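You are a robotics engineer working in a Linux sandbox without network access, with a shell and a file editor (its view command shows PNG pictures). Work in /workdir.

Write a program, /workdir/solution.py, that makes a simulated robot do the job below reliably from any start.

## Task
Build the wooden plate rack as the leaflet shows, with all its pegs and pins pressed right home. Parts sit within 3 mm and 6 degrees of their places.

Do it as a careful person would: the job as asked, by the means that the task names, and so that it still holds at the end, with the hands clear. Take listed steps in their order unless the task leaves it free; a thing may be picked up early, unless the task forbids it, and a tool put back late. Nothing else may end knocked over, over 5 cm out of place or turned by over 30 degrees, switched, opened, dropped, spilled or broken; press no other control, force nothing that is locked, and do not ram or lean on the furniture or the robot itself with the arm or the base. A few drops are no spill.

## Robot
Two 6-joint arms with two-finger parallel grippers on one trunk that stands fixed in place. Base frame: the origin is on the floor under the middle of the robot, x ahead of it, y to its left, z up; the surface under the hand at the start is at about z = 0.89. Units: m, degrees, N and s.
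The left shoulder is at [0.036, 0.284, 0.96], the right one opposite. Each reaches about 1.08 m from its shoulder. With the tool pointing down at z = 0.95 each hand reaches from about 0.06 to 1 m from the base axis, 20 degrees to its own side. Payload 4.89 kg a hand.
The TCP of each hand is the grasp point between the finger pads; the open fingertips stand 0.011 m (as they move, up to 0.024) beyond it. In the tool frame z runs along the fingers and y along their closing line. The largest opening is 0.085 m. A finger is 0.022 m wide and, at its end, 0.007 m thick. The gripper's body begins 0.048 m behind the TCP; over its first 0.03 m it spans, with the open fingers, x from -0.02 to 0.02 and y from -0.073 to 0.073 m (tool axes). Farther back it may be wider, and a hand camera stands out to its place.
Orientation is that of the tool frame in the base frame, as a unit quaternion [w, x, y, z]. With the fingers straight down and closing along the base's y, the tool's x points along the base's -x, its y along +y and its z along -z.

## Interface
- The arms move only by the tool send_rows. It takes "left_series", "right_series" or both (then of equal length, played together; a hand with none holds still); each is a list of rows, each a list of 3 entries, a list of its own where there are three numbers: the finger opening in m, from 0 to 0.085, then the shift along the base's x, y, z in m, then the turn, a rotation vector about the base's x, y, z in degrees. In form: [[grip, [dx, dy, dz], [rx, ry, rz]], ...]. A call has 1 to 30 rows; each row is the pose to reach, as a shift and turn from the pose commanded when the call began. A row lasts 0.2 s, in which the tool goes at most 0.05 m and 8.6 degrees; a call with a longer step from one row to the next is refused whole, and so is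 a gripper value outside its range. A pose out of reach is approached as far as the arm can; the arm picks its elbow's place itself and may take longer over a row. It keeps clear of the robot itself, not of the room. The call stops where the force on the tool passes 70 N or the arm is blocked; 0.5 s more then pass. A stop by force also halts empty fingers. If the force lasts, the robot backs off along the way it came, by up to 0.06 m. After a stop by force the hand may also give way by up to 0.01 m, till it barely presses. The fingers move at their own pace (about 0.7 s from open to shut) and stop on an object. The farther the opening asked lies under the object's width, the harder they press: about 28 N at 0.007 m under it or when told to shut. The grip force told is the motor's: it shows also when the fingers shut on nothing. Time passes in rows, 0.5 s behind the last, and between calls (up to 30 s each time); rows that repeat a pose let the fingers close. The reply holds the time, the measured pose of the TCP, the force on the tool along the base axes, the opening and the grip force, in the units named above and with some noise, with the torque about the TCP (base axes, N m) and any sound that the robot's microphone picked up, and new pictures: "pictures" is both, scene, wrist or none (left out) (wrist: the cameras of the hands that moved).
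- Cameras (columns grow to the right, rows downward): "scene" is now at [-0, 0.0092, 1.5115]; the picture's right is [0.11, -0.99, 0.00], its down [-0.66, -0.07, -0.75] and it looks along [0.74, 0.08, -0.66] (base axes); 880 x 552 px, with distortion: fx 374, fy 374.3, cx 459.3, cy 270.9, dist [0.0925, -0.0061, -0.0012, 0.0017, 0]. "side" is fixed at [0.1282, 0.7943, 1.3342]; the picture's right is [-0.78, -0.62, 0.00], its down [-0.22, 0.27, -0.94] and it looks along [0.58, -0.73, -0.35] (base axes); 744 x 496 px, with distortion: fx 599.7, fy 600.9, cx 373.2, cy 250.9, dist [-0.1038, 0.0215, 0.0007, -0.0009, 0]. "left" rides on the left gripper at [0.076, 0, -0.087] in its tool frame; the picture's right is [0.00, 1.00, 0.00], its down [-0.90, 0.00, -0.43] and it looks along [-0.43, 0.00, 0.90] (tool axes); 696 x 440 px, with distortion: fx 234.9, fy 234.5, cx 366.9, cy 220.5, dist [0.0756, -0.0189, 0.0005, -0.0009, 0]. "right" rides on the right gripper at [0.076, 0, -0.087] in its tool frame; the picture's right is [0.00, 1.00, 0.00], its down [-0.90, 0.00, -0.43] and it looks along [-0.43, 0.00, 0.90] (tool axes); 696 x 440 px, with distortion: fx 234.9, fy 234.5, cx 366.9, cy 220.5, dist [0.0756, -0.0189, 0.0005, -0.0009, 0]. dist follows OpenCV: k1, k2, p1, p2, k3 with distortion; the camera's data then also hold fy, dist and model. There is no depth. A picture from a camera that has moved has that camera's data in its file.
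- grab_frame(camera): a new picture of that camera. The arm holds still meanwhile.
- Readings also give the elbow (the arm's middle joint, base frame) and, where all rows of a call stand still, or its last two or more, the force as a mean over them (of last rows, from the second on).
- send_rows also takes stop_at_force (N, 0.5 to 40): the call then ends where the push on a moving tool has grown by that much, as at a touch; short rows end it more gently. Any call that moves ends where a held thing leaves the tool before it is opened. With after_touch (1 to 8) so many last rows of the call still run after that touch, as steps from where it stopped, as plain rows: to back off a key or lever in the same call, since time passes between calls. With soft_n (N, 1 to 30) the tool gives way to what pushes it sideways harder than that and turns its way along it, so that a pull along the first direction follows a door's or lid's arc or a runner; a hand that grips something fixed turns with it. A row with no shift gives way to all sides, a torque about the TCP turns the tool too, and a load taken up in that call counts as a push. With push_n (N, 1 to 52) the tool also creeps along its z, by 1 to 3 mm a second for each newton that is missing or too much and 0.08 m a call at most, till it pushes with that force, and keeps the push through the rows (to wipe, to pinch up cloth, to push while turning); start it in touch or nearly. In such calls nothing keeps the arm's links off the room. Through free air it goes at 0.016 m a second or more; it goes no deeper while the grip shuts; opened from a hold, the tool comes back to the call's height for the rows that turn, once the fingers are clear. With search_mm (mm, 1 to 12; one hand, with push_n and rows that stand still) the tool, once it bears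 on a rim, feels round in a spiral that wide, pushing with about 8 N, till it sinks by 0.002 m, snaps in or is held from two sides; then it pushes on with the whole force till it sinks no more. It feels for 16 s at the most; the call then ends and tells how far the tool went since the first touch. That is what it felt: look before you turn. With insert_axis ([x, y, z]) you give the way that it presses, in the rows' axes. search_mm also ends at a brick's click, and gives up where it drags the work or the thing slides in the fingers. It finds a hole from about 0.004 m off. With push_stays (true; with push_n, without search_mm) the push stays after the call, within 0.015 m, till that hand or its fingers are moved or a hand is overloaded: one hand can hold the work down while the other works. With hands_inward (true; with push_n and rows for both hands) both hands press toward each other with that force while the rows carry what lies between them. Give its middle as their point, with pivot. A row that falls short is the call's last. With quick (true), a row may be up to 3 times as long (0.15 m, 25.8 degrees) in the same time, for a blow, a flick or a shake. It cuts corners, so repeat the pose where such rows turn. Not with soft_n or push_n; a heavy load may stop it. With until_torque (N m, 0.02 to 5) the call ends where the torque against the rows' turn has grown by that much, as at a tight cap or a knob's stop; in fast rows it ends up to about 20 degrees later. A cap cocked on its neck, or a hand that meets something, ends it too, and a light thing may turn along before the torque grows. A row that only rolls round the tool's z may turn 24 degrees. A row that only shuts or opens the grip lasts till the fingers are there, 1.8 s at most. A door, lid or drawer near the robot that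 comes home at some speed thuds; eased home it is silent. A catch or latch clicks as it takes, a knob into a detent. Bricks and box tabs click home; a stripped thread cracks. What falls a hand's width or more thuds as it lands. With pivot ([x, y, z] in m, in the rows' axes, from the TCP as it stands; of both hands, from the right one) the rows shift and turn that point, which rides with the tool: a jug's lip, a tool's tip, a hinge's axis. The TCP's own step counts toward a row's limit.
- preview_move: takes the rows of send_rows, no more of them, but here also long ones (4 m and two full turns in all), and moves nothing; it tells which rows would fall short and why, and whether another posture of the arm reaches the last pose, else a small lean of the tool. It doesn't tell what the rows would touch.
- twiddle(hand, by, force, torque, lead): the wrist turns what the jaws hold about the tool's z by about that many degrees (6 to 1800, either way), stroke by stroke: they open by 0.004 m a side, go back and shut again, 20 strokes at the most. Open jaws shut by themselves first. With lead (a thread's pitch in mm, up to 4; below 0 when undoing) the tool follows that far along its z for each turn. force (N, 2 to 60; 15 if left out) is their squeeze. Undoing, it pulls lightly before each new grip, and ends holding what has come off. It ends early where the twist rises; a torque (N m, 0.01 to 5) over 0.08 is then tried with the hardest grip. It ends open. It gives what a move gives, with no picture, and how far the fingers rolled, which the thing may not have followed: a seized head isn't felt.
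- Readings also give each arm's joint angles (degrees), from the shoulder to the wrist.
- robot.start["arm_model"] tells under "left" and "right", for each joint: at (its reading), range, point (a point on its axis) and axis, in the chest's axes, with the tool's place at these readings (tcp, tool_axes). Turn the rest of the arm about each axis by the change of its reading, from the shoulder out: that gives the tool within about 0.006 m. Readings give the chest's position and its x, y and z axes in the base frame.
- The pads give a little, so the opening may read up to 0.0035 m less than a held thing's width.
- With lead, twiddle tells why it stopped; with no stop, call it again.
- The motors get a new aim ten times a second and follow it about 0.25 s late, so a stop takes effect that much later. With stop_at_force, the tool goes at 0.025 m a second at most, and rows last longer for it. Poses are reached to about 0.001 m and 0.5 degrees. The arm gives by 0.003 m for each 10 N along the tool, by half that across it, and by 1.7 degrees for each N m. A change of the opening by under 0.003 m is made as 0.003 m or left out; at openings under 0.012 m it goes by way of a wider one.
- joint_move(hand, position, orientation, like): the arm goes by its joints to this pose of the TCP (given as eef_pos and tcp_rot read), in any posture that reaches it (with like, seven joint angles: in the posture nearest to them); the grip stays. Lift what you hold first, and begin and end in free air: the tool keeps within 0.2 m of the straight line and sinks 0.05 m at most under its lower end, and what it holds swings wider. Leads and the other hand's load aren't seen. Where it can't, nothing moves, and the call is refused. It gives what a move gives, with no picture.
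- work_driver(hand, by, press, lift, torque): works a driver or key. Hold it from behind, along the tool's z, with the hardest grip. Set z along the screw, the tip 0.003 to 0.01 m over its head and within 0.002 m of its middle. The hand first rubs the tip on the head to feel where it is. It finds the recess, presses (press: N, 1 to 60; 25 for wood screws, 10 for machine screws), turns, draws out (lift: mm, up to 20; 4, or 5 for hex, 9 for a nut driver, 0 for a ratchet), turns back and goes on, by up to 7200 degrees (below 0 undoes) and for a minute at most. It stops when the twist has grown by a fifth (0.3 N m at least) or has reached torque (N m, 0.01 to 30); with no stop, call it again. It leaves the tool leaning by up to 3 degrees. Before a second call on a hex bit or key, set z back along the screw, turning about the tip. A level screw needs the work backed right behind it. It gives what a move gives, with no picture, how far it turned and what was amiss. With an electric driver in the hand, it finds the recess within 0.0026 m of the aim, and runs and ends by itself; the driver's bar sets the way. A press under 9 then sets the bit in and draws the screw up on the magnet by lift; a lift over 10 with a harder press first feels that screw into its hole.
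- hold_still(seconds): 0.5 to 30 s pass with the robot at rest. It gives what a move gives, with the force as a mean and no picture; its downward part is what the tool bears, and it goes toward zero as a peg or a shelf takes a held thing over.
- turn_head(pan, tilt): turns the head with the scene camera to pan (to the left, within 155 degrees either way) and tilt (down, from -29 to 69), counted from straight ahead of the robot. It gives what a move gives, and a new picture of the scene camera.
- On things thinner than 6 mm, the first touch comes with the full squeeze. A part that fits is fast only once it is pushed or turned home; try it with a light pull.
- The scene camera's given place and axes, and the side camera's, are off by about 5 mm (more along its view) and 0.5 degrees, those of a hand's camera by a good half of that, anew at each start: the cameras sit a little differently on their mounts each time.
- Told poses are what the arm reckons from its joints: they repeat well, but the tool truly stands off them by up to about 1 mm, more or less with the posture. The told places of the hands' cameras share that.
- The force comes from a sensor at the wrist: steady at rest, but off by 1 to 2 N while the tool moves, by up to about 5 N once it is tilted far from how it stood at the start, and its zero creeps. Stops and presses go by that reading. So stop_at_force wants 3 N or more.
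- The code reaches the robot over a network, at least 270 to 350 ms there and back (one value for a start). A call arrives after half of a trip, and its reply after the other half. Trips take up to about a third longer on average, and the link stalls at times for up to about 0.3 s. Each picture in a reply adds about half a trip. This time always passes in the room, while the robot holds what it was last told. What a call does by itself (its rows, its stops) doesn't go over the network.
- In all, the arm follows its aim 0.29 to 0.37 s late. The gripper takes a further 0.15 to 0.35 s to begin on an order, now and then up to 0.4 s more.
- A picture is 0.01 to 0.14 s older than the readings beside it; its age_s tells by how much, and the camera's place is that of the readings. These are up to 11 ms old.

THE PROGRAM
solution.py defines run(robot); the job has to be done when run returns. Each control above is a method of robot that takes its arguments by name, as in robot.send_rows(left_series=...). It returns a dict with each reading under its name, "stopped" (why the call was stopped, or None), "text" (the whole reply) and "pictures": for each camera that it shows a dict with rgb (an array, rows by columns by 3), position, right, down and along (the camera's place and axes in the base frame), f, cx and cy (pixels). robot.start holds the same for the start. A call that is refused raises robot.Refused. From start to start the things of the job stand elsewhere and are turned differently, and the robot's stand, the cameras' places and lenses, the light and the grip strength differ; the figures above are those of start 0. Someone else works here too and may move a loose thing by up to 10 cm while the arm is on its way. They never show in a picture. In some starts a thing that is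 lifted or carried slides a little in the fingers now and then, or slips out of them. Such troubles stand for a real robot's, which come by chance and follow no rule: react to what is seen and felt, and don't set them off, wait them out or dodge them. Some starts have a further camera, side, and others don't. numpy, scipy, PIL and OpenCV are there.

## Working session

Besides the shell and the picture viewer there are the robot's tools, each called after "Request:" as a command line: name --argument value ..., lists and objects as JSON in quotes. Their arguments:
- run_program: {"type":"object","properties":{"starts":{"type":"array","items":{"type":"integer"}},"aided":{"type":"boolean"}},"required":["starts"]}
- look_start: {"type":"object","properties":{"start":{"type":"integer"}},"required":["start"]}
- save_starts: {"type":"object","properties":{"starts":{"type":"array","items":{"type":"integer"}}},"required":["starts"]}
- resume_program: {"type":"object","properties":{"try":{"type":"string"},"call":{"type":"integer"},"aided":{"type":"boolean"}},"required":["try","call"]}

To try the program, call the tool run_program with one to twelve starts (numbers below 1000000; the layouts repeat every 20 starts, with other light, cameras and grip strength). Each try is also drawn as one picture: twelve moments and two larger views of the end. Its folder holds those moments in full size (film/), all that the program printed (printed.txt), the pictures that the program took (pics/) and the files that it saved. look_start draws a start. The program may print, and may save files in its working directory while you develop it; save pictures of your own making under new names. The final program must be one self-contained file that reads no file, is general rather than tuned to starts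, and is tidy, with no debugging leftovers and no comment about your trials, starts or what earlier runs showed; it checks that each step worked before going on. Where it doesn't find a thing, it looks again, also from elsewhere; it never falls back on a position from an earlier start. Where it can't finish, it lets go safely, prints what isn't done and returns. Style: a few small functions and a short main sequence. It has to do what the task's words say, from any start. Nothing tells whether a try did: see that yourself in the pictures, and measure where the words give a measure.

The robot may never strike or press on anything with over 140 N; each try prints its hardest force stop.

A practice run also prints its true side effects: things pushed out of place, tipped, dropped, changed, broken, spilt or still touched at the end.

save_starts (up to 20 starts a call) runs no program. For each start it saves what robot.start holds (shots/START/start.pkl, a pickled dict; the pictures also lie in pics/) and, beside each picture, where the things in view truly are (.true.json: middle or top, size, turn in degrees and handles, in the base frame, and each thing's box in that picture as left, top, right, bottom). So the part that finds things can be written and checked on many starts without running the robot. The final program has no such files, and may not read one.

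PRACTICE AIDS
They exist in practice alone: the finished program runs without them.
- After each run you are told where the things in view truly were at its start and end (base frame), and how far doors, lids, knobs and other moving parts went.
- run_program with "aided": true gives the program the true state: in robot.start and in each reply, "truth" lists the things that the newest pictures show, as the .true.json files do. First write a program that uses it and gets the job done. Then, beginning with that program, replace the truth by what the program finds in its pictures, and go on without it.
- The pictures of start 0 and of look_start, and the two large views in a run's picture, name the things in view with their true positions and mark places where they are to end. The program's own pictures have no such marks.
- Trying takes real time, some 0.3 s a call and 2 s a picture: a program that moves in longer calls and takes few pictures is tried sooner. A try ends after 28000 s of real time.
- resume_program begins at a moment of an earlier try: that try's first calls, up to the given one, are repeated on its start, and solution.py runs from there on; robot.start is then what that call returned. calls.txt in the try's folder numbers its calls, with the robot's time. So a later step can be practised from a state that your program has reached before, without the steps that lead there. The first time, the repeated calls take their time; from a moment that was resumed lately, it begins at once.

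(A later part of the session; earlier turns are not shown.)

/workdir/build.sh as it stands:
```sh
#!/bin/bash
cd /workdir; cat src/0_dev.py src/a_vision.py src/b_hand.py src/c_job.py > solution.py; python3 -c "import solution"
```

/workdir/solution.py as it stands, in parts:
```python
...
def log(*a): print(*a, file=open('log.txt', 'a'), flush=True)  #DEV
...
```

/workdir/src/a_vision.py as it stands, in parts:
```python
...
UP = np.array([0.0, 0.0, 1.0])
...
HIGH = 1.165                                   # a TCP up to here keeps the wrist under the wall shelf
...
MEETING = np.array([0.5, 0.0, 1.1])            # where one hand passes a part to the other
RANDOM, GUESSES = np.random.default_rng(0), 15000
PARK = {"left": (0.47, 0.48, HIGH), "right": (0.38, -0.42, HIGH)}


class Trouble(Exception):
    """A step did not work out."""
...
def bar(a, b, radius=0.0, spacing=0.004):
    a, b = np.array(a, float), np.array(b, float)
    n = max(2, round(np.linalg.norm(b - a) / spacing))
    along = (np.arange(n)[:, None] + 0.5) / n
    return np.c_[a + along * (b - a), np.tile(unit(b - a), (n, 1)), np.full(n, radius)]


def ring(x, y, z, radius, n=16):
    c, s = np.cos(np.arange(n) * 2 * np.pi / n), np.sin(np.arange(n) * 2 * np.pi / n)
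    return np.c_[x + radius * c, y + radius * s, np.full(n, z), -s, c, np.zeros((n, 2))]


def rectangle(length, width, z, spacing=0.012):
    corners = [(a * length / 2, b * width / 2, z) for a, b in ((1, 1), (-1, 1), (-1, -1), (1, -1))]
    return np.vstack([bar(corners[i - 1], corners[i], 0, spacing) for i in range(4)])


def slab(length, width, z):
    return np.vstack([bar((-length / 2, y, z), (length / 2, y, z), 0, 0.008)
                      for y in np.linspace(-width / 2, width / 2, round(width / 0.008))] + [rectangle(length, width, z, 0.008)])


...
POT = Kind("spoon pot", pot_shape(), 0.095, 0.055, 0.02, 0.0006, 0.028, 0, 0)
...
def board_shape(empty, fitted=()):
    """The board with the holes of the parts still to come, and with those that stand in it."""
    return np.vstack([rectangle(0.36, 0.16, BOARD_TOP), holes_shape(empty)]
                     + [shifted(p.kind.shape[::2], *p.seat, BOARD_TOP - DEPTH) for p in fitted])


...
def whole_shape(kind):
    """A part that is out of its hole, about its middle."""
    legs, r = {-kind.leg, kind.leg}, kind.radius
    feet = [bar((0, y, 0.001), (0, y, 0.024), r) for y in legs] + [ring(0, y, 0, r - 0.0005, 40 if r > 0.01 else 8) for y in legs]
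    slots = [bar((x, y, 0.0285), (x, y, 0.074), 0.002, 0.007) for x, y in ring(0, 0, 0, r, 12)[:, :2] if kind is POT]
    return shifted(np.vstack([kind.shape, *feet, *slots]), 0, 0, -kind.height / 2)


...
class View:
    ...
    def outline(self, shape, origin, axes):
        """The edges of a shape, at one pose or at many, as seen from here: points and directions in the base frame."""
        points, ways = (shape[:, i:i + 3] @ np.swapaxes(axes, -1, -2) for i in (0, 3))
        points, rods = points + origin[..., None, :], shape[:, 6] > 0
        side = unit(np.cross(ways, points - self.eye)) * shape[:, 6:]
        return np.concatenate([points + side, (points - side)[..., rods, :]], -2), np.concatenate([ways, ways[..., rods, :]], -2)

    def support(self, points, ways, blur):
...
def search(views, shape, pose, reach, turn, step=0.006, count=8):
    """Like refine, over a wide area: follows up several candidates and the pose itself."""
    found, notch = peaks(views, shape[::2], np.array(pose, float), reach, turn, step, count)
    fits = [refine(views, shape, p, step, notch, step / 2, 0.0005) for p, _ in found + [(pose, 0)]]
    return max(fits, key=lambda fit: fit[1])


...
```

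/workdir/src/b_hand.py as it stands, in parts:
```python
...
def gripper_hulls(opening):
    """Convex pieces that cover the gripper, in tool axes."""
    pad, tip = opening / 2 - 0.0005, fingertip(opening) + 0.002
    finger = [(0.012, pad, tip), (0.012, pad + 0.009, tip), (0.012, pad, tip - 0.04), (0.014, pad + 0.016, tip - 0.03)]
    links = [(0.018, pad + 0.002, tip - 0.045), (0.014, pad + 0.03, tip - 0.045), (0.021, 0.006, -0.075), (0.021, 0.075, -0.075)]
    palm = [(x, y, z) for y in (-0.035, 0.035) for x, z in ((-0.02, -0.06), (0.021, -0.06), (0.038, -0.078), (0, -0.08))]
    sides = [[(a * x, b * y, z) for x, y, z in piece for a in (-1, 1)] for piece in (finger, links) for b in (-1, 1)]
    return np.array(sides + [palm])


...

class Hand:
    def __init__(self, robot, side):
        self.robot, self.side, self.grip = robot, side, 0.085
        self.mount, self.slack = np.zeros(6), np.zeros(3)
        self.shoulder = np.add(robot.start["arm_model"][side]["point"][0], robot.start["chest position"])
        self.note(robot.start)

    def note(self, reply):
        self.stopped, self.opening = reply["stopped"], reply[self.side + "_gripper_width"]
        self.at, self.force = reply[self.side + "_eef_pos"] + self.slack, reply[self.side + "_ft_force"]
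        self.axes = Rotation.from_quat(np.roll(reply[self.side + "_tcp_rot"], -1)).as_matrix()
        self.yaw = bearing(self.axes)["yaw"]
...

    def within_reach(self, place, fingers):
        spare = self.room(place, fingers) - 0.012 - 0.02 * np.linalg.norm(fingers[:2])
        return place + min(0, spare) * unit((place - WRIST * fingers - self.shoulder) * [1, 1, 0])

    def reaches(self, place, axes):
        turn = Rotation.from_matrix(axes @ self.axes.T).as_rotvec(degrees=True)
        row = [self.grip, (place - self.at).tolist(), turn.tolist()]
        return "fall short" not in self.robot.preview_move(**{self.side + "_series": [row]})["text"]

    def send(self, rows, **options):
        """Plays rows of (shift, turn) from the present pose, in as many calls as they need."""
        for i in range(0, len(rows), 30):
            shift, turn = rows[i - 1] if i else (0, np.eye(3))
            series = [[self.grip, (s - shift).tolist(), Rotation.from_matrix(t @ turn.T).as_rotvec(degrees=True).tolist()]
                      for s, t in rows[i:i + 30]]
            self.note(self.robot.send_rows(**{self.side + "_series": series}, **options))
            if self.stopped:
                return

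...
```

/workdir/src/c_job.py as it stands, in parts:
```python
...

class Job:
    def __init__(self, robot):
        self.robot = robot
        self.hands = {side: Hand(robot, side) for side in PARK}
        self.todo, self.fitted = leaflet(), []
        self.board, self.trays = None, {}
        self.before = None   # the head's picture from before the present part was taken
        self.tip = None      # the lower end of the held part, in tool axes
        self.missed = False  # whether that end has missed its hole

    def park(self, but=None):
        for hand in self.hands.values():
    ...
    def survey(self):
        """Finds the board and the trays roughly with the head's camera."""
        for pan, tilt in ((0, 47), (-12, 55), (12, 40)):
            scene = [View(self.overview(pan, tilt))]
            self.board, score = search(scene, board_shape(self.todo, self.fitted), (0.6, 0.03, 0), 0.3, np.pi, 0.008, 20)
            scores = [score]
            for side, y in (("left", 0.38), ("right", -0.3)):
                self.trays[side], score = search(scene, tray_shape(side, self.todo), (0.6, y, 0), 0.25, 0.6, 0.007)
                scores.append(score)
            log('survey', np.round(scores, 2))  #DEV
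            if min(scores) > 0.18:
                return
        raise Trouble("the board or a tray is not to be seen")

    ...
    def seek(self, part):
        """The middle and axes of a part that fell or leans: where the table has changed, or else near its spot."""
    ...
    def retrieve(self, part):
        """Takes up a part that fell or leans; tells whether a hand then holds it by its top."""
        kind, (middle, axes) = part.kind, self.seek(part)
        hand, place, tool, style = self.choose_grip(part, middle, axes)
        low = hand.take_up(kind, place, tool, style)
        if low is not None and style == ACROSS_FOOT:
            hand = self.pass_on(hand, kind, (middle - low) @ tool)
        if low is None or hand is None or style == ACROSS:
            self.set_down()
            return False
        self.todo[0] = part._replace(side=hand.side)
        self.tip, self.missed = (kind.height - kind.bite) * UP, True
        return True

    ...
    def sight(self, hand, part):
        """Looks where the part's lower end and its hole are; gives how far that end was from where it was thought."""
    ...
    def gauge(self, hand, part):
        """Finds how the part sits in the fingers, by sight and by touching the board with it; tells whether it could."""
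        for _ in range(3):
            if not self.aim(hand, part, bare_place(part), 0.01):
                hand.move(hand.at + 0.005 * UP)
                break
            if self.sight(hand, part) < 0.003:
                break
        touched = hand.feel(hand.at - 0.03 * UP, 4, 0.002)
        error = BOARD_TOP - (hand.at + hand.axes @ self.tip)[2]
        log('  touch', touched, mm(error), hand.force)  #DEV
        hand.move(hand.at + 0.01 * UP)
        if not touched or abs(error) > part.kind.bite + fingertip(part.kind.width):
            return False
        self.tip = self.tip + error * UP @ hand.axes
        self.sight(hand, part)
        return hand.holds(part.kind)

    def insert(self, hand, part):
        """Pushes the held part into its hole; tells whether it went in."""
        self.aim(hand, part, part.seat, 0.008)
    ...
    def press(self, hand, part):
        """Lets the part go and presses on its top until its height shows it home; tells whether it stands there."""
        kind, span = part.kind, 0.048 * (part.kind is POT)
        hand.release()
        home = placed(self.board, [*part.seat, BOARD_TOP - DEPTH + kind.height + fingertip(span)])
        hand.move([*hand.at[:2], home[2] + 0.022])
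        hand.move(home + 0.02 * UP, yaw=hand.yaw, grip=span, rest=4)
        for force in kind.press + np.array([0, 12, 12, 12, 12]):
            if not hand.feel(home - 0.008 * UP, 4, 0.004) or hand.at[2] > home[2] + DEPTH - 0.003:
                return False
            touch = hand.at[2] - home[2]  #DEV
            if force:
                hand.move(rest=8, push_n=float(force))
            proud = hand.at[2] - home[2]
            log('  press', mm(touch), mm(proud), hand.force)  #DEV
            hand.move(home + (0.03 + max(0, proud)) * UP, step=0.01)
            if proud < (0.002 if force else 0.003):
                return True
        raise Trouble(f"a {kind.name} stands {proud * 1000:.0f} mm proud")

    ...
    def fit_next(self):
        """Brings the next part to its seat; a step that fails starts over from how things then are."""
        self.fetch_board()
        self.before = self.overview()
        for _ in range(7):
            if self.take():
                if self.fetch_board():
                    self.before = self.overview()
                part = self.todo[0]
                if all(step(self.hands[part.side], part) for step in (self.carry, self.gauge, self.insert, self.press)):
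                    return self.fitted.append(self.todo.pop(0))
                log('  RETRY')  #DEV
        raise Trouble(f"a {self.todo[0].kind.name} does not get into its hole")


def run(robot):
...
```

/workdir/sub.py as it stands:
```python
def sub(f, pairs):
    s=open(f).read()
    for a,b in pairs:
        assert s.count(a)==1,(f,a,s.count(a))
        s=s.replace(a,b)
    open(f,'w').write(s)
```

```bash
cd /workdir && python3 - <<'E'
from sub import sub
sub('src/a_vision.py', [
('''RANDOM, GUESSES = np.random.default_rng(0), 15000
PARK = {"left": (0.47, 0.48, HIGH), "right": (0.38, -0.42, HIGH)}
''','''PARK = {"left": (0.47, 0.48, HIGH), "right": (0.38, -0.42, HIGH)}
GUESSES = 15000                                # poses that the search for a fallen part begins with
RANDOM = np.random.default_rng(0)
'''),
('''    return np.vstack([bar((-length / 2, y, z), (length / 2, y, z), 0, 0.008)
                      for y in np.linspace(-width / 2, width / 2, round(width / 0.008))] + [rectangle(length, width, z, 0.008)])
''','''    lines = np.linspace(-width / 2, width / 2, round(width / 0.008))
    return np.vstack([bar((-length / 2, y, z), (length / 2, y, z), 0, 0.008) for y in lines]
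                     + [rectangle(length, width, z, 0.008)])
'''),
('''    feet = [bar((0, y, 0.001), (0, y, 0.024), r) for y in legs] + [ring(0, y, 0, r - 0.0005, 40 if r > 0.01 else 8) for y in legs]
''','''    feet = [bar((0, y, 0.001), (0, y, 0.024), r) for y in legs]
    soles = [ring(0, y, 0, r - 0.0005, 40 if kind is POT else 8) for y in legs]
'''),
("np.vstack([kind.shape, *feet, *slots])","np.vstack([kind.shape, *feet, *soles, *slots])"),
('''        return np.concatenate([points + side, (points - side)[..., rods, :]], -2), np.concatenate([ways, ways[..., rods, :]], -2)
''','''        return (np.concatenate([points + side, (points - side)[..., rods, :]], -2),
                np.concatenate([ways, ways[..., rods, :]], -2))
'''),
])
sub('src/b_hand.py', [
('''    finger = [(0.012, pad, tip), (0.012, pad + 0.009, tip), (0.012, pad, tip - 0.04), (0.014, pad + 0.016, tip - 0.03)]
    links = [(0.018, pad + 0.002, tip - 0.045), (0.014, pad + 0.03, tip - 0.045), (0.021, 0.006, -0.075), (0.021, 0.075, -0.075)]
    palm = [(x, y, z) for y in (-0.035, 0.035) for x, z in ((-0.02, -0.06), (0.021, -0.06), (0.038, -0.078), (0, -0.08))]
''','''    finger = [(0.012, pad, tip), (0.012, pad + 0.009, tip), (0.012, pad, tip - 0.04), (0.014, pad + 0.016, tip - 0.03)]
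    links = [(0.018, pad + 0.002, tip - 0.045), (0.014, pad + 0.03, tip - 0.045),
             (0.021, 0.006, -0.075), (0.021, 0.075, -0.075)]
    palm = [(x, y, z) for y in (-0.035, 0.035)
            for x, z in ((-0.02, -0.06), (0.021, -0.06), (0.038, -0.078), (0, -0.08))]
'''),
('''            series = [[self.grip, (s - shift).tolist(), Rotation.from_matrix(t @ turn.T).as_rotvec(degrees=True).tolist()]
                      for s, t in rows[i:i + 30]]
''','''            series = [self.row(s - shift, t @ turn.T) for s, t in rows[i:i + 30]]
'''),
('''    def reaches(self, place, axes):
        turn = Rotation.from_matrix(axes @ self.axes.T).as_rotvec(degrees=True)
        row = [self.grip, (place - self.at).tolist(), turn.tolist()]
        return "fall short" not in self.robot.preview_move(**{self.side + "_series": [row]})["text"]
''','''    def row(self, shift, turn):
        return [self.grip, shift.tolist(), Rotation.from_matrix(turn).as_rotvec(degrees=True).tolist()]

    def reaches(self, place, axes):
        row = self.row(place - self.at, axes @ self.axes.T)
        return "fall short" not in self.robot.preview_move(**{self.side + "_series": [row]})["text"]
'''),
('''    def within_reach(self, place, fingers):
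''','''    def within_reach(self, place, fingers):
        """The place, drawn in toward the shoulder where it is too far out."""
'''),
('''class Hand:
''','''class Hand:
    """One arm with its gripper and camera."""

'''),
])
sub('src/c_job.py', [
('''class Job:
''','''class Job:
    """What is known of the board, the trays and the parts, and the steps that fit a part."""

'''),
('''            self.board, score = search(scene, board_shape(self.todo, self.fitted), (0.6, 0.03, 0), 0.3, np.pi, 0.008, 20)
''','''            shape = board_shape(self.todo, self.fitted)
            self.board, score = search(scene, shape, (0.6, 0.03, 0), 0.3, np.pi, 0.008, 20)
'''),
('''"""Finds how the part sits in the fingers, by sight and by touching the board with it; tells whether it could."""''',
 '''"""Finds how the part sits in the fingers, by sight and by a touch on the board; tells whether it could."""'''),
('''        self.tip = self.tip + error * UP @ hand.axes
        self.sight(hand, part)
''','''        self.tip = self.tip + error * UP @ hand.axes
        self.sight(hand, part)
        offset = np.linalg.norm(self.tip - (part.kind.height - part.kind.bite) * UP)
        if offset > 0.004:
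            print(f"A {part.kind.name} sits {offset * 1000:.0f} mm off in the fingers; allowing for that.")
'''),
('''        kind, (middle, axes) = part.kind, self.seek(part)
''','''        print(f"A {part.kind.name} is neither in the hand nor upright on its tray; looking for it.")
        kind, (middle, axes) = part.kind, self.seek(part)
'''),
('''        """Lets the part go and presses on its top until its height shows it home; tells whether it stands there."""
''','''        """Lets the part go and presses on its top until its height shows it home; tells whether it stands there.

        The hand lifts between presses, so that a part that is wedged askew can right itself.
        """
'''),
('''                    return self.fitted.append(self.todo.pop(0))
                log('  RETRY')  #DEV
''','''                    self.fitted.append(self.todo.pop(0))
                    return
                print(f"A {part.kind.name} is not in yet; trying again.")
                log('  RETRY')  #DEV
'''),
])
E
cat > final.sh <<'E'
#!/bin/bash
cd /workdir; cat src/a_vision.py src/b_hand.py src/c_job.py | grep -v '#DEV' > solution.py; python3 -c "import solution"; awk 'length>120 {print "long: "FNR}' solution.py; python3 -m pyflakes solution.py 2>/dev/null; wc -l solution.py
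E
chmod +x final.sh; ./final.sh; grep -n "log(\|TAG\|mm(\|record(" solution.py
```

```text
964 solution.py
```

Request:
run_program --starts '[66,67,68,69,70,71,72,73,74,75]'

```text
start 66: the program ran to its end; ended at 951 s after 493 calls; force stops 0; side effects: none; picture: runs/026_start66/film.png
truly, at the start (base frame, m): plate rack board middle [0.615, 0.158, 0.902], turned 8.0 degrees; steel hoop middle [0.698, 0.394, 0.952], turned 0.0 degrees; steel hoop middle [0.71, -0.245, 0.951], turned 0.0 degrees; steel spoon pot middle [0.698, -0.38, 0.941], turned -90.0 degrees; long peg middle [0.547, 0.461, 0.951], turned -90.0 degrees; long peg middle [0.546, 0.395, 0.951], turned -90.0 degrees; long peg middle [0.546, 0.329, 0.951], turned -90.0 degrees; long peg middle [0.624, 0.46, 0.951], turned -90.0 degrees; long peg middle [0.623, 0.394, 0.951], turned -90.0 degrees; long peg middle [0.623, 0.328, 0.951], turned -90.0 degrees; short peg middle [0.558, -0.184, 0.929], turned -90.0 degrees; short peg middle [0.558, -0.25, 0.929], turned -90.0 degrees; short peg middle [0.558, -0.316, 0.929], turned -90.0 degrees; short peg middle [0.635, -0.184, 0.929], turned -90.0 degrees; green-tipped pin middle [0.635, -0.25, 0.946], turned -90.0 degrees; green-tipped pin middle [0.635, -0.316, 0.946], turned -90.0 degrees
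truly, at the end (base frame, m): plate rack board middle [0.535, 0.077, 0.902], turned 8.0 degrees; steel hoop middle [0.598, 0.086, 0.957], turned -172.0 degrees; steel hoop middle [0.374, 0.055, 0.957], turned -172.0 degrees; steel spoon pot middle [0.657, 0.128, 0.946], turned -82.0 degrees; long peg middle [0.417, 0.015, 0.956], turned -83.0 degrees; long peg middle [0.405, 0.104, 0.956], turned -83.0 degrees; long peg middle [0.455, 0.02, 0.956], turned -82.0 degrees; long peg middle [0.443, 0.109, 0.956], turned -82.0 degrees; long peg middle [0.493, 0.025, 0.956], turned -82.0 degrees; long peg middle [0.48, 0.115, 0.956], turned -82.0 degrees; short peg middle [0.53, 0.03, 0.934], turned -109.0 degrees; short peg middle [0.518, 0.12, 0.934], turned -82.0 degrees; short peg middle [0.568, 0.036, 0.934], turned -86.0 degrees; short peg middle [0.556, 0.125, 0.934], turned -83.0 degrees; green-tipped pin middle [0.644, 0.039, 0.951], turned -82.0 degrees; green-tipped pin middle [0.693, 0.045, 0.951], turned -96.0 degrees
The rack is built.

start 67: the program ran to its end; ended at 950 s after 482 calls; force stops 0; side effects: none; picture: runs/026_start67/film.png
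truly, at the start (base frame, m): plate rack board middle [0.505, 0.09, 0.902], turned -9.0 degrees; steel hoop middle [0.644, 0.351, 0.952], turned -3.0 degrees; steel hoop middle [0.66, -0.245, 0.951], turned 0.0 degrees; steel spoon pot middle [0.648, -0.38, 0.941], turned -90.0 degrees; long peg middle [0.496, 0.425, 0.951], turned -93.0 degrees; long peg middle [0.493, 0.359, 0.951], turned -93.0 degrees; long peg middle [0.489, 0.293, 0.951], turned -93.0 degrees; long peg middle [0.573, 0.421, 0.951], turned -93.0 degrees; long peg middle [0.57, 0.355, 0.951], turned -93.0 degrees; long peg middle [0.566, 0.289, 0.951], turned -93.0 degrees; short peg middle [0.508, -0.184, 0.929], turned -90.0 degrees; short peg middle [0.508, -0.25, 0.929], turned -90.0 degrees; short peg middle [0.508, -0.316, 0.929], turned -90.0 degrees; short peg middle [0.585, -0.184, 0.929], turned -90.0 degrees; green-tipped pin middle [0.585, -0.25, 0.946], turned -90.0 degrees; green-tipped pin middle [0.585, -0.316, 0.946], turned -90.0 degrees
truly, at the end (base frame, m): plate rack board middle [0.505, 0.09, 0.902], turned -9.0 degrees; steel hoop middle [0.569, 0.08, 0.957], turned -9.0 degrees; steel hoop middle [0.345, 0.115, 0.957], turned -9.0 degrees; steel spoon pot middle [0.637, 0.103, 0.946], turned -99.0 degrees; long peg middle [0.375, 0.065, 0.956], turned -99.0 degrees; long peg middle [0.389, 0.154, 0.956], turned -99.0 degrees; long peg middle [0.412, 0.059, 0.956], turned -99.0 degrees; long peg middle [0.427, 0.148, 0.956], turned -99.0 degrees; long peg middle [0.45, 0.053, 0.956], turned -99.0 degrees; long peg middle [0.464, 0.142, 0.956], turned -99.0 degrees; short peg middle [0.487, 0.047, 0.934], turned -99.0 degrees; short peg middle [0.502, 0.136,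 0.934], turned -100.0 degrees; short peg middle [0.525, 0.041, 0.934], turned -99.0 degrees; short peg middle [0.539, 0.13, 0.934], turned -99.0 degrees; green-tipped pin middle [0.599, 0.022, 0.951], turned -99.0 degrees; green-tipped pin middle [0.649, 0.014, 0.951], turned -99.0 degrees
A hoop is not in yet; trying again.
The rack is built.

start 68: the program ran to its end; ended at 1064 s after 501 calls; force stops 0; side effects: none; picture: runs/026_start68/film.png
truly, at the start (base frame, m): plate rack board middle [0.575, 0.013, 0.902], turned 52.0 degrees; steel hoop middle [0.672, 0.361, 0.952], turned 1.0 degrees; steel hoop middle [0.71, -0.295, 0.951], turned 0.0 degrees; steel spoon pot middle [0.698, -0.43, 0.941], turned -90.0 degrees; long peg middle [0.519, 0.424, 0.951], turned -89.0 degrees; long peg middle [0.52, 0.358, 0.951], turned -89.0 degrees; long peg middle [0.521, 0.292, 0.951], turned -89.0 degrees; long peg middle [0.596, 0.425, 0.951], turned -89.0 degrees; long peg middle [0.597, 0.359, 0.951], turned -89.0 degrees; long peg middle [0.598, 0.293, 0.951], turned -89.0 degrees; short peg middle [0.558, -0.234, 0.929], turned -90.0 degrees; short peg middle [0.558, -0.3, 0.929], turned -90.0 degrees; short peg middle [0.558, -0.366, 0.929], turned -90.0 degrees; short peg middle [0.635, -0.234, 0.929], turned -90.0 degrees; green-tipped pin middle [0.635, -0.3, 0.946], turned -90.0 degrees; green-tipped pin middle [0.635, -0.366, 0.946], turned -90.0 degrees
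truly, at the end (base frame, m): plate rack board middle [0.541, 0.011, 0.902], turned 58.0 degrees; steel hoop middle [0.575, 0.065, 0.957], turned -122.0 degrees; steel hoop middle [0.455, -0.126, 0.957], turned -122.0 degrees; steel spoon pot middle [0.579, 0.138, 0.946], turned -32.0 degrees; long peg middle [0.513, -0.119, 0.956], turned -32.0 degrees; long peg middle [0.437, -0.071, 0.956], turned -32.0 degrees; long peg middle [0.533, -0.086, 0.956], turned -32.0 degrees; long peg middle [0.457, -0.039, 0.956], turned -32.0 degrees; long peg middle [0.553, -0.054, 0.956], turned -32.0 degrees; long peg middle [0.477, -0.006, 0.956], turned -32.0 degrees; short peg middle [0.573, -0.022, 0.934], turned -31.0 degrees; short peg middle [0.497, 0.026, 0.934], turned -32.0 degrees; short peg middle [0.594, 0.01, 0.934], turned -32.0 degrees; short peg middle [0.517, 0.058, 0.934], turned -32.0 degrees; green-tipped pin middle [0.64, 0.071, 0.951], turned -32.0 degrees; green-tipped pin middle [0.666, 0.113, 0.951], turned -32.0 degrees
A hoop sits 5 mm off in the fingers; allowing for that.
The rack is built.

start 69: the program ran to its end; ended at 934 s after 484 calls; force stops 0; side effects: none; picture: runs/026_start69/film.png
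truly, at the start (base frame, m): plate rack board middle [0.541, 0.021, 0.902], turned -45.0 degrees; steel hoop middle [0.645, 0.344, 0.952], turned 2.0 degrees; steel hoop middle [0.66, -0.295, 0.951], turned 0.0 degrees; steel spoon pot middle [0.648, -0.43, 0.941], turned -90.0 degrees; long peg middle [0.491, 0.406, 0.951], turned -88.0 degrees; long peg middle [0.493, 0.34, 0.951], turned -88.0 degrees; long peg middle [0.495, 0.274, 0.951], turned -88.0 degrees; long peg middle [0.568, 0.408, 0.951], turned -88.0 degrees; long peg middle [0.57, 0.342, 0.951], turned -88.0 degrees; long peg middle [0.572, 0.276, 0.951], turned -88.0 degrees; short peg middle [0.508, -0.234, 0.929], turned -90.0 degrees; short peg middle [0.508, -0.3, 0.929], turned -90.0 degrees; short peg middle [0.508, -0.366, 0.929], turned -90.0 degrees; short peg middle [0.585, -0.234, 0.929], turned -90.0 degrees; green-tipped pin middle [0.585, -0.3, 0.946], turned -90.0 degrees; green-tipped pin middle [0.585, -0.366, 0.946], turned -90.0 degrees
truly, at the end (base frame, m): plate rack board middle [0.541, 0.021, 0.902], turned -45.0 degrees; steel hoop middle [0.426, 0.135, 0.957], turned -45.0 degrees; steel hoop middle [0.586, -0.025, 0.957], turned -45.0 degrees; steel spoon pot middle [0.656, -0.047, 0.946], turned -135.0 degrees; long peg middle [0.421, 0.078, 0.956], turned -135.0 degrees; long peg middle [0.485, 0.141, 0.956], turned -148.0 degrees; long peg middle [0.448, 0.051, 0.956], turned -135.0 degrees; long peg middle [0.512, 0.114, 0.956], turned -136.0 degrees; long peg middle [0.475, 0.024, 0.956], turned -135.0 degrees; long peg middle [0.538, 0.087, 0.956], turned -136.0 degrees; short peg middle [0.501, -0.003, 0.934], turned -135.0 degrees; short peg middle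 [0.565, 0.06, 0.934], turned -135.0 degrees; short peg middle [0.528, -0.03, 0.934], turned -135.0 degrees; short peg middle [0.592, 0.033, 0.934], turned -135.0 degrees; green-tipped pin middle [0.576, -0.09, 0.951], turned -135.0 degrees; green-tipped pin middle [0.612, -0.125, 0.951], turned -135.0 degrees
A spoon pot sits 7 mm off in the fingers; allowing for that.
The rack is built.

start 70: the program ran to its end; ended at 1000 s after 494 calls; force stops 0; side effects: none; picture: runs/026_start70/film.png
truly, at the start (base frame, m): plate rack board middle [0.596, -0.004, 0.902], turned 157.0 degrees; steel hoop middle [0.736, 0.277, 0.952], turned -8.0 degrees; steel hoop middle [0.76, -0.345, 0.951], turned 0.0 degrees; steel spoon pot middle [0.748, -0.48, 0.941], turned -90.0 degrees; long peg middle [0.595, 0.364, 0.951], turned -98.0 degrees; long peg middle [0.586, 0.298, 0.951], turned -98.0 degrees; long peg middle [0.577, 0.233, 0.951], turned -98.0 degrees; long peg middle [0.671, 0.353, 0.951], turned -98.0 degrees; long peg middle [0.662, 0.288, 0.951], turned -98.0 degrees; long peg middle [0.653, 0.222, 0.951], turned -98.0 degrees; short peg middle [0.608, -0.284, 0.929], turned -90.0 degrees; short peg middle [0.608, -0.35, 0.929], turned -90.0 degrees; short peg middle [0.608, -0.416, 0.929], turned -90.0 degrees; short peg middle [0.685, -0.284, 0.929], turned -90.0 degrees; green-tipped pin middle [0.685, -0.35, 0.946], turned -90.0 degrees; green-tipped pin middle [0.685, -0.416, 0.946], turned -90.0 degrees
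truly, at the end (base frame, m): plate rack board middle [0.558, 0.022, 0.902], turned 155.0 degrees; steel hoop middle [0.705, -0.048, 0.957], turned -25.0 degrees; steel hoop middle [0.5, 0.049, 0.957], turned -25.0 degrees; steel spoon pot middle [0.427, 0.046, 0.946], turned -115.0 degrees; long peg middle [0.69, 0.009, 0.956], turned -115.0 degrees; long peg middle [0.652, -0.073, 0.956], turned -115.0 degrees; long peg middle [0.656, 0.025, 0.956], turned -116.0 degrees; long peg middle [0.617, -0.056, 0.956], turned -116.0 degrees; long peg middle [0.622, 0.041, 0.956], turned -115.0 degrees; long peg middle [0.583, -0.04, 0.956], turned -115.0 degrees; short peg middle [0.587, 0.058, 0.934], turned -115.0 degrees; short peg middle [0.549, -0.024, 0.934], turned -116.0 degrees; short peg middle [0.553, 0.074, 0.934], turned -114.0 degrees; short peg middle [0.514, -0.008, 0.934], turned -115.0 degrees; green-tipped pin middle [0.487, 0.113, 0.951], turned -116.0 degrees; green-tipped pin middle [0.442, 0.134, 0.951], turned -116.0 degrees
A green-tipped pin is not in yet; trying again.
The rack is built.

start 71: the program ran to its end; ended at 990 s after 494 calls; force stops 0; side effects: none; picture: runs/026_start71/film.png
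truly, at the start (base frame, m): plate rack board middle [0.625, 0.127, 0.902], turned 164.0 degrees; steel hoop middle [0.741, 0.435, 0.952], turned -2.0 degrees; steel hoop middle [0.76, -0.195, 0.951], turned 0.0 degrees; steel spoon pot middle [0.748, -0.33, 0.941], turned -90.0 degrees; long peg middle [0.591, 0.505, 0.951], turned -92.0 degrees; long peg middle [0.589, 0.439, 0.951], turned -92.0 degrees; long peg middle [0.587, 0.373, 0.951], turned -92.0 degrees; long peg middle [0.668, 0.503, 0.951], turned -92.0 degrees; long peg middle [0.666, 0.437, 0.951], turned -92.0 degrees; long peg middle [0.664, 0.371, 0.951], turned -92.0 degrees; short peg middle [0.608, -0.134, 0.929], turned -90.0 degrees; short peg middle [0.608, -0.2, 0.929], turned -90.0 degrees; short peg middle [0.608, -0.266, 0.929], turned -90.0 degrees; short peg middle [0.685, -0.134, 0.929], turned -90.0 degrees; green-tipped pin middle [0.685, -0.2, 0.946], turned -90.0 degrees; green-tipped pin middle [0.685, -0.266, 0.946], turned -90.0 degrees
truly, at the end (base frame, m): plate rack board middle [0.619, 0.125, 0.902], turned 164.0 degrees; steel hoop middle [0.774, 0.081, 0.957], turned -16.0 degrees; steel hoop middle [0.557, 0.143, 0.957], turned -16.0 degrees; steel spoon pot middle [0.486, 0.128, 0.946], turned -106.0 degrees; long peg middle [0.751, 0.134, 0.956], turned -106.0 degrees; long peg middle [0.726, 0.048, 0.956], turned -105.0 degrees; long peg middle [0.715, 0.145, 0.956], turned -106.0 degrees; long peg middle [0.69, 0.058, 0.956], turned -106.0 degrees; long peg middle [0.678, 0.155, 0.956], turned -106.0 degrees; long peg middle [0.653, 0.068, 0.956], turned -106.0 degrees; short peg middle [0.642, 0.165, 0.934], turned -106.0 degrees; short peg middle [0.617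, 0.079, 0.934], turned -105.0 degrees; short peg middle [0.605, 0.176, 0.934], turned -106.0 degrees; short peg middle [0.58, 0.089, 0.934], turned -105.0 degrees; green-tipped pin middle [0.534, 0.204, 0.951], turned -106.0 degrees; green-tipped pin middle [0.486, 0.217, 0.951], turned -106.0 degrees
The rack is built.

start 72: the program ran to its end; ended at 1080 s after 510 calls; force stops 0; side effects: none; picture: runs/026_start72/film.png
truly, at the start (base frame, m): plate rack board middle [0.541, 0.085, 0.902], turned -2.0 degrees; steel hoop middle [0.621, 0.329, 0.952], turned 5.0 degrees; steel hoop middle [0.66, -0.295, 0.951], turned 0.0 degrees; steel spoon pot middle [0.648, -0.43, 0.941], turned -90.0 degrees; long peg middle [0.464, 0.381, 0.951], turned -85.0 degrees; long peg middle [0.47, 0.316, 0.951], turned -85.0 degrees; long peg middle [0.476, 0.25, 0.951], turned -85.0 degrees; long peg middle [0.54, 0.388, 0.951], turned -85.0 degrees; long peg middle [0.546, 0.323, 0.951], turned -85.0 degrees; long peg middle [0.552, 0.257, 0.951], turned -85.0 degrees; short peg middle [0.508, -0.234, 0.929], turned -90.0 degrees; short peg middle [0.508, -0.3, 0.929], turned -90.0 degrees; short peg middle [0.508, -0.366, 0.929], turned -90.0 degrees; short peg middle [0.585, -0.234, 0.929], turned -90.0 degrees; green-tipped pin middle [0.585, -0.3, 0.946], turned -90.0 degrees; green-tipped pin middle [0.585, -0.366, 0.946], turned -90.0 degrees
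truly, at the end (base frame, m): plate rack board middle [0.541, 0.085, 0.902], turned -2.0 degrees; steel hoop middle [0.605, 0.082, 0.957], turned -3.0 degrees; steel hoop middle [0.379, 0.092, 0.957], turned -2.0 degrees; steel spoon pot middle [0.67, 0.114, 0.946], turned -46.0 degrees; long peg middle [0.414, 0.046, 0.956], turned -93.0 degrees; long peg middle [0.418, 0.136, 0.956], turned -93.0 degrees; long peg middle [0.452, 0.044, 0.956], turned -93.0 degrees; long peg middle [0.456, 0.134, 0.956], turned -93.0 degrees; long peg middle [0.49, 0.042, 0.956], turned -92.0 degrees; long peg middle [0.494, 0.132, 0.956], turned -92.0 degrees; short peg middle [0.528, 0.041, 0.934], turned -93.0 degrees; short peg middle [0.532, 0.131, 0.934], turned -93.0 degrees; short peg middle [0.566, 0.039, 0.934], turned -93.0 degrees; short peg middle [0.57, 0.129, 0.934], turned -92.0 degrees; green-tipped pin middle [0.642, 0.029, 0.951], turned -93.0 degrees; green-tipped pin middle [0.692, 0.027, 0.951], turned -92.0 degrees
A spoon pot is neither in the hand nor upright on its tray; looking for it.
The rack is built.

start 73: the program ran to its end; ended at 1037 s after 509 calls; force stops 0; side effects: none; picture: runs/026_start73/film.png
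truly, at the start (base frame, m): plate rack board middle [0.558, 0.057, 0.902], turned 28.0 degrees; steel hoop middle [0.677, 0.368, 0.952], turned 7.0 degrees; steel hoop middle [0.71, -0.245, 0.951], turned 0.0 degrees; steel spoon pot middle [0.698, -0.38, 0.941], turned -90.0 degrees; long peg middle [0.518, 0.414, 0.951], turned -83.0 degrees; long peg middle [0.527, 0.349, 0.951], turned -83.0 degrees; long peg middle [0.535, 0.284, 0.951], turned -83.0 degrees; long peg middle [0.595, 0.424, 0.951], turned -83.0 degrees; long peg middle [0.603, 0.359, 0.951], turned -83.0 degrees; long peg middle [0.611, 0.293, 0.951], turned -83.0 degrees; short peg middle [0.558, -0.184, 0.929], turned -90.0 degrees; short peg middle [0.558, -0.25, 0.929], turned -90.0 degrees; short peg middle [0.558, -0.316, 0.929], turned -90.0 degrees; short peg middle [0.635, -0.184, 0.929], turned -90.0 degrees; green-tipped pin middle [0.635, -0.25, 0.946], turned -90.0 degrees; green-tipped pin middle [0.635, -0.316, 0.946], turned -90.0 degrees
truly, at the end (base frame, m): plate rack board middle [0.542, 0.046, 0.902], turned 28.0 degrees; steel hoop middle [0.598, 0.076, 0.957], turned -152.0 degrees; steel hoop middle [0.399, -0.031, 0.957], turned -152.0 degrees; steel spoon pot middle [0.639, 0.137, 0.946], turned -62.0 degrees; long peg middle [0.453, -0.053, 0.956], turned -62.0 degrees; long peg middle [0.411, 0.026, 0.956], turned -62.0 degrees; long peg middle [0.487, -0.035, 0.956], turned -62.0 degrees; long peg middle [0.444, 0.044, 0.956], turned -62.0 degrees; long peg middle [0.52, -0.017, 0.956], turned -61.0 degrees; long peg middle [0.478, 0.062, 0.956], turned -62.0 degrees; short peg middle [0.554, 0.001, 0.934], turned -62.0 degrees; short peg middle [0.511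, 0.08, 0.934], turned -62.0 degrees; short peg middle [0.587, 0.019, 0.934], turned -62.0 degrees; short peg middle [0.545, 0.098, 0.934], turned -62.0 degrees; green-tipped pin middle [0.658, 0.049, 0.951], turned -60.0 degrees; green-tipped pin middle [0.702, 0.073, 0.951], turned -62.0 degrees
A spoon pot is not in yet; trying again.
The rack is built.

start 74: the program ran to its end; ended at 952 s after 484 calls; force stops 0; side effects: none; picture: runs/026_start74/film.png
truly, at the start (base frame, m): plate rack board middle [0.513, 0.007, 0.902], turned -165.0 degrees; steel hoop middle [0.652, 0.351, 0.952], turned 5.0 degrees; steel hoop middle [0.66, -0.295, 0.951], turned 0.0 degrees; steel spoon pot middle [0.648, -0.43, 0.941], turned -90.0 degrees; long peg middle [0.495, 0.403, 0.951], turned -85.0 degrees; long peg middle [0.501, 0.337, 0.951], turned -85.0 degrees; long peg middle [0.507, 0.272, 0.951], turned -85.0 degrees; long peg middle [0.572, 0.41, 0.951], turned -85.0 degrees; long peg middle [0.578, 0.344, 0.951], turned -85.0 degrees; long peg middle [0.584, 0.279, 0.951], turned -85.0 degrees; short peg middle [0.508, -0.234, 0.929], turned -90.0 degrees; short peg middle [0.508, -0.3, 0.929], turned -90.0 degrees; short peg middle [0.508, -0.366, 0.929], turned -90.0 degrees; short peg middle [0.585, -0.234, 0.929], turned -90.0 degrees; green-tipped pin middle [0.585, -0.3, 0.946], turned -90.0 degrees; green-tipped pin middle [0.585, -0.366, 0.946], turned -90.0 degrees
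truly, at the end (base frame, m): plate rack board middle [0.513, 0.007, 0.902], turned -165.0 degrees; steel hoop middle [0.669, 0.051, 0.957], turned -165.0 degrees; steel hoop middle [0.451, -0.009, 0.957], turned -164.0 degrees; steel spoon pot middle [0.397, -0.059, 0.946], turned -73.0 degrees; long peg middle [0.621, 0.084, 0.956], turned -75.0 degrees; long peg middle [0.645, -0.003, 0.956], turned -75.0 degrees; long peg middle [0.584, 0.074, 0.956], turned -75.0 degrees; long peg middle [0.608, -0.013, 0.956], turned -75.0 degrees; long peg middle [0.548, 0.064, 0.956], turned -75.0 degrees; long peg middle [0.572, -0.023, 0.956], turned -74.0 degrees; short peg middle [0.511, 0.054, 0.934], turned -75.0 degrees; short peg middle [0.535, -0.033, 0.934], turned -74.0 degrees; short peg middle [0.474, 0.044, 0.934], turned -75.0 degrees; short peg middle [0.499, -0.043, 0.934], turned -74.0 degrees; green-tipped pin middle [0.399, 0.03, 0.951], turned -75.0 degrees; green-tipped pin middle [0.351, 0.017, 0.951], turned -74.0 degrees
A green-tipped pin is not in yet; trying again.
The rack is built.

start 75: the program ran to its end; ended at 1055 s after 486 calls; force stops 0; side effects: none; picture: runs/026_start75/film.png
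truly, at the start (base frame, m): plate rack board middle [0.604, 0.124, 0.902], turned -92.0 degrees; steel hoop middle [0.705, 0.441, 0.952], turned 1.0 degrees; steel hoop middle [0.71, -0.195, 0.951], turned 0.0 degrees; steel spoon pot middle [0.698, -0.33, 0.941], turned -90.0 degrees; long peg middle [0.552, 0.505, 0.951], turned -89.0 degrees; long peg middle [0.553, 0.439, 0.951], turned -89.0 degrees; long peg middle [0.553, 0.373, 0.951], turned -89.0 degrees; long peg middle [0.629, 0.506, 0.951], turned -89.0 degrees; long peg middle [0.63, 0.44, 0.951], turned -89.0 degrees; long peg middle [0.63, 0.374, 0.951], turned -89.0 degrees; short peg middle [0.558, -0.134, 0.929], turned -90.0 degrees; short peg middle [0.558, -0.2, 0.929], turned -90.0 degrees; short peg middle [0.558, -0.266, 0.929], turned -90.0 degrees; short peg middle [0.635, -0.134, 0.929], turned -90.0 degrees; green-tipped pin middle [0.635, -0.2, 0.946], turned -90.0 degrees; green-tipped pin middle [0.635, -0.266, 0.946], turned -90.0 degrees
truly, at the end (base frame, m): plate rack board middle [0.604, 0.124, 0.902], turned -92.0 degrees; steel hoop middle [0.609, 0.286, 0.957], turned -92.0 degrees; steel hoop middle [0.602, 0.06, 0.957], turned -92.0 degrees; steel spoon pot middle [0.633, -0.006, 0.946], turned -1.0 degrees; long peg middle [0.563, 0.25, 0.956], turned -2.0 degrees; long peg middle [0.653, 0.247, 0.956], turned -1.0 degrees; long peg middle [0.562, 0.212, 0.956], turned -2.0 degrees; long peg middle [0.652, 0.209, 0.956], turned -2.0 degrees; long peg middle [0.56, 0.174, 0.956], turned -2.0 degrees; long peg middle [0.65, 0.171, 0.956], turned -1.0 degrees; short peg middle [0.559, 0.136, 0.934], turned -2.0 degrees; short peg middle [0.649, 0.133, 0.934],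 turned -2.0 degrees; short peg middle [0.558, 0.098, 0.934], turned -1.0 degrees; short peg middle [0.648, 0.095, 0.934], turned -2.0 degrees; green-tipped pin middle [0.548, 0.023, 0.951], turned -3.0 degrees; green-tipped pin middle [0.547, -0.028, 0.951], turned -3.0 degrees
The rack is built.
```

```bash
cd /workdir && cp solution.py keep_v9.py && mkdir -p old/src_v9 && cp src/*.py old/src_v9/ && ./build.sh
```

```text
(no output)
```

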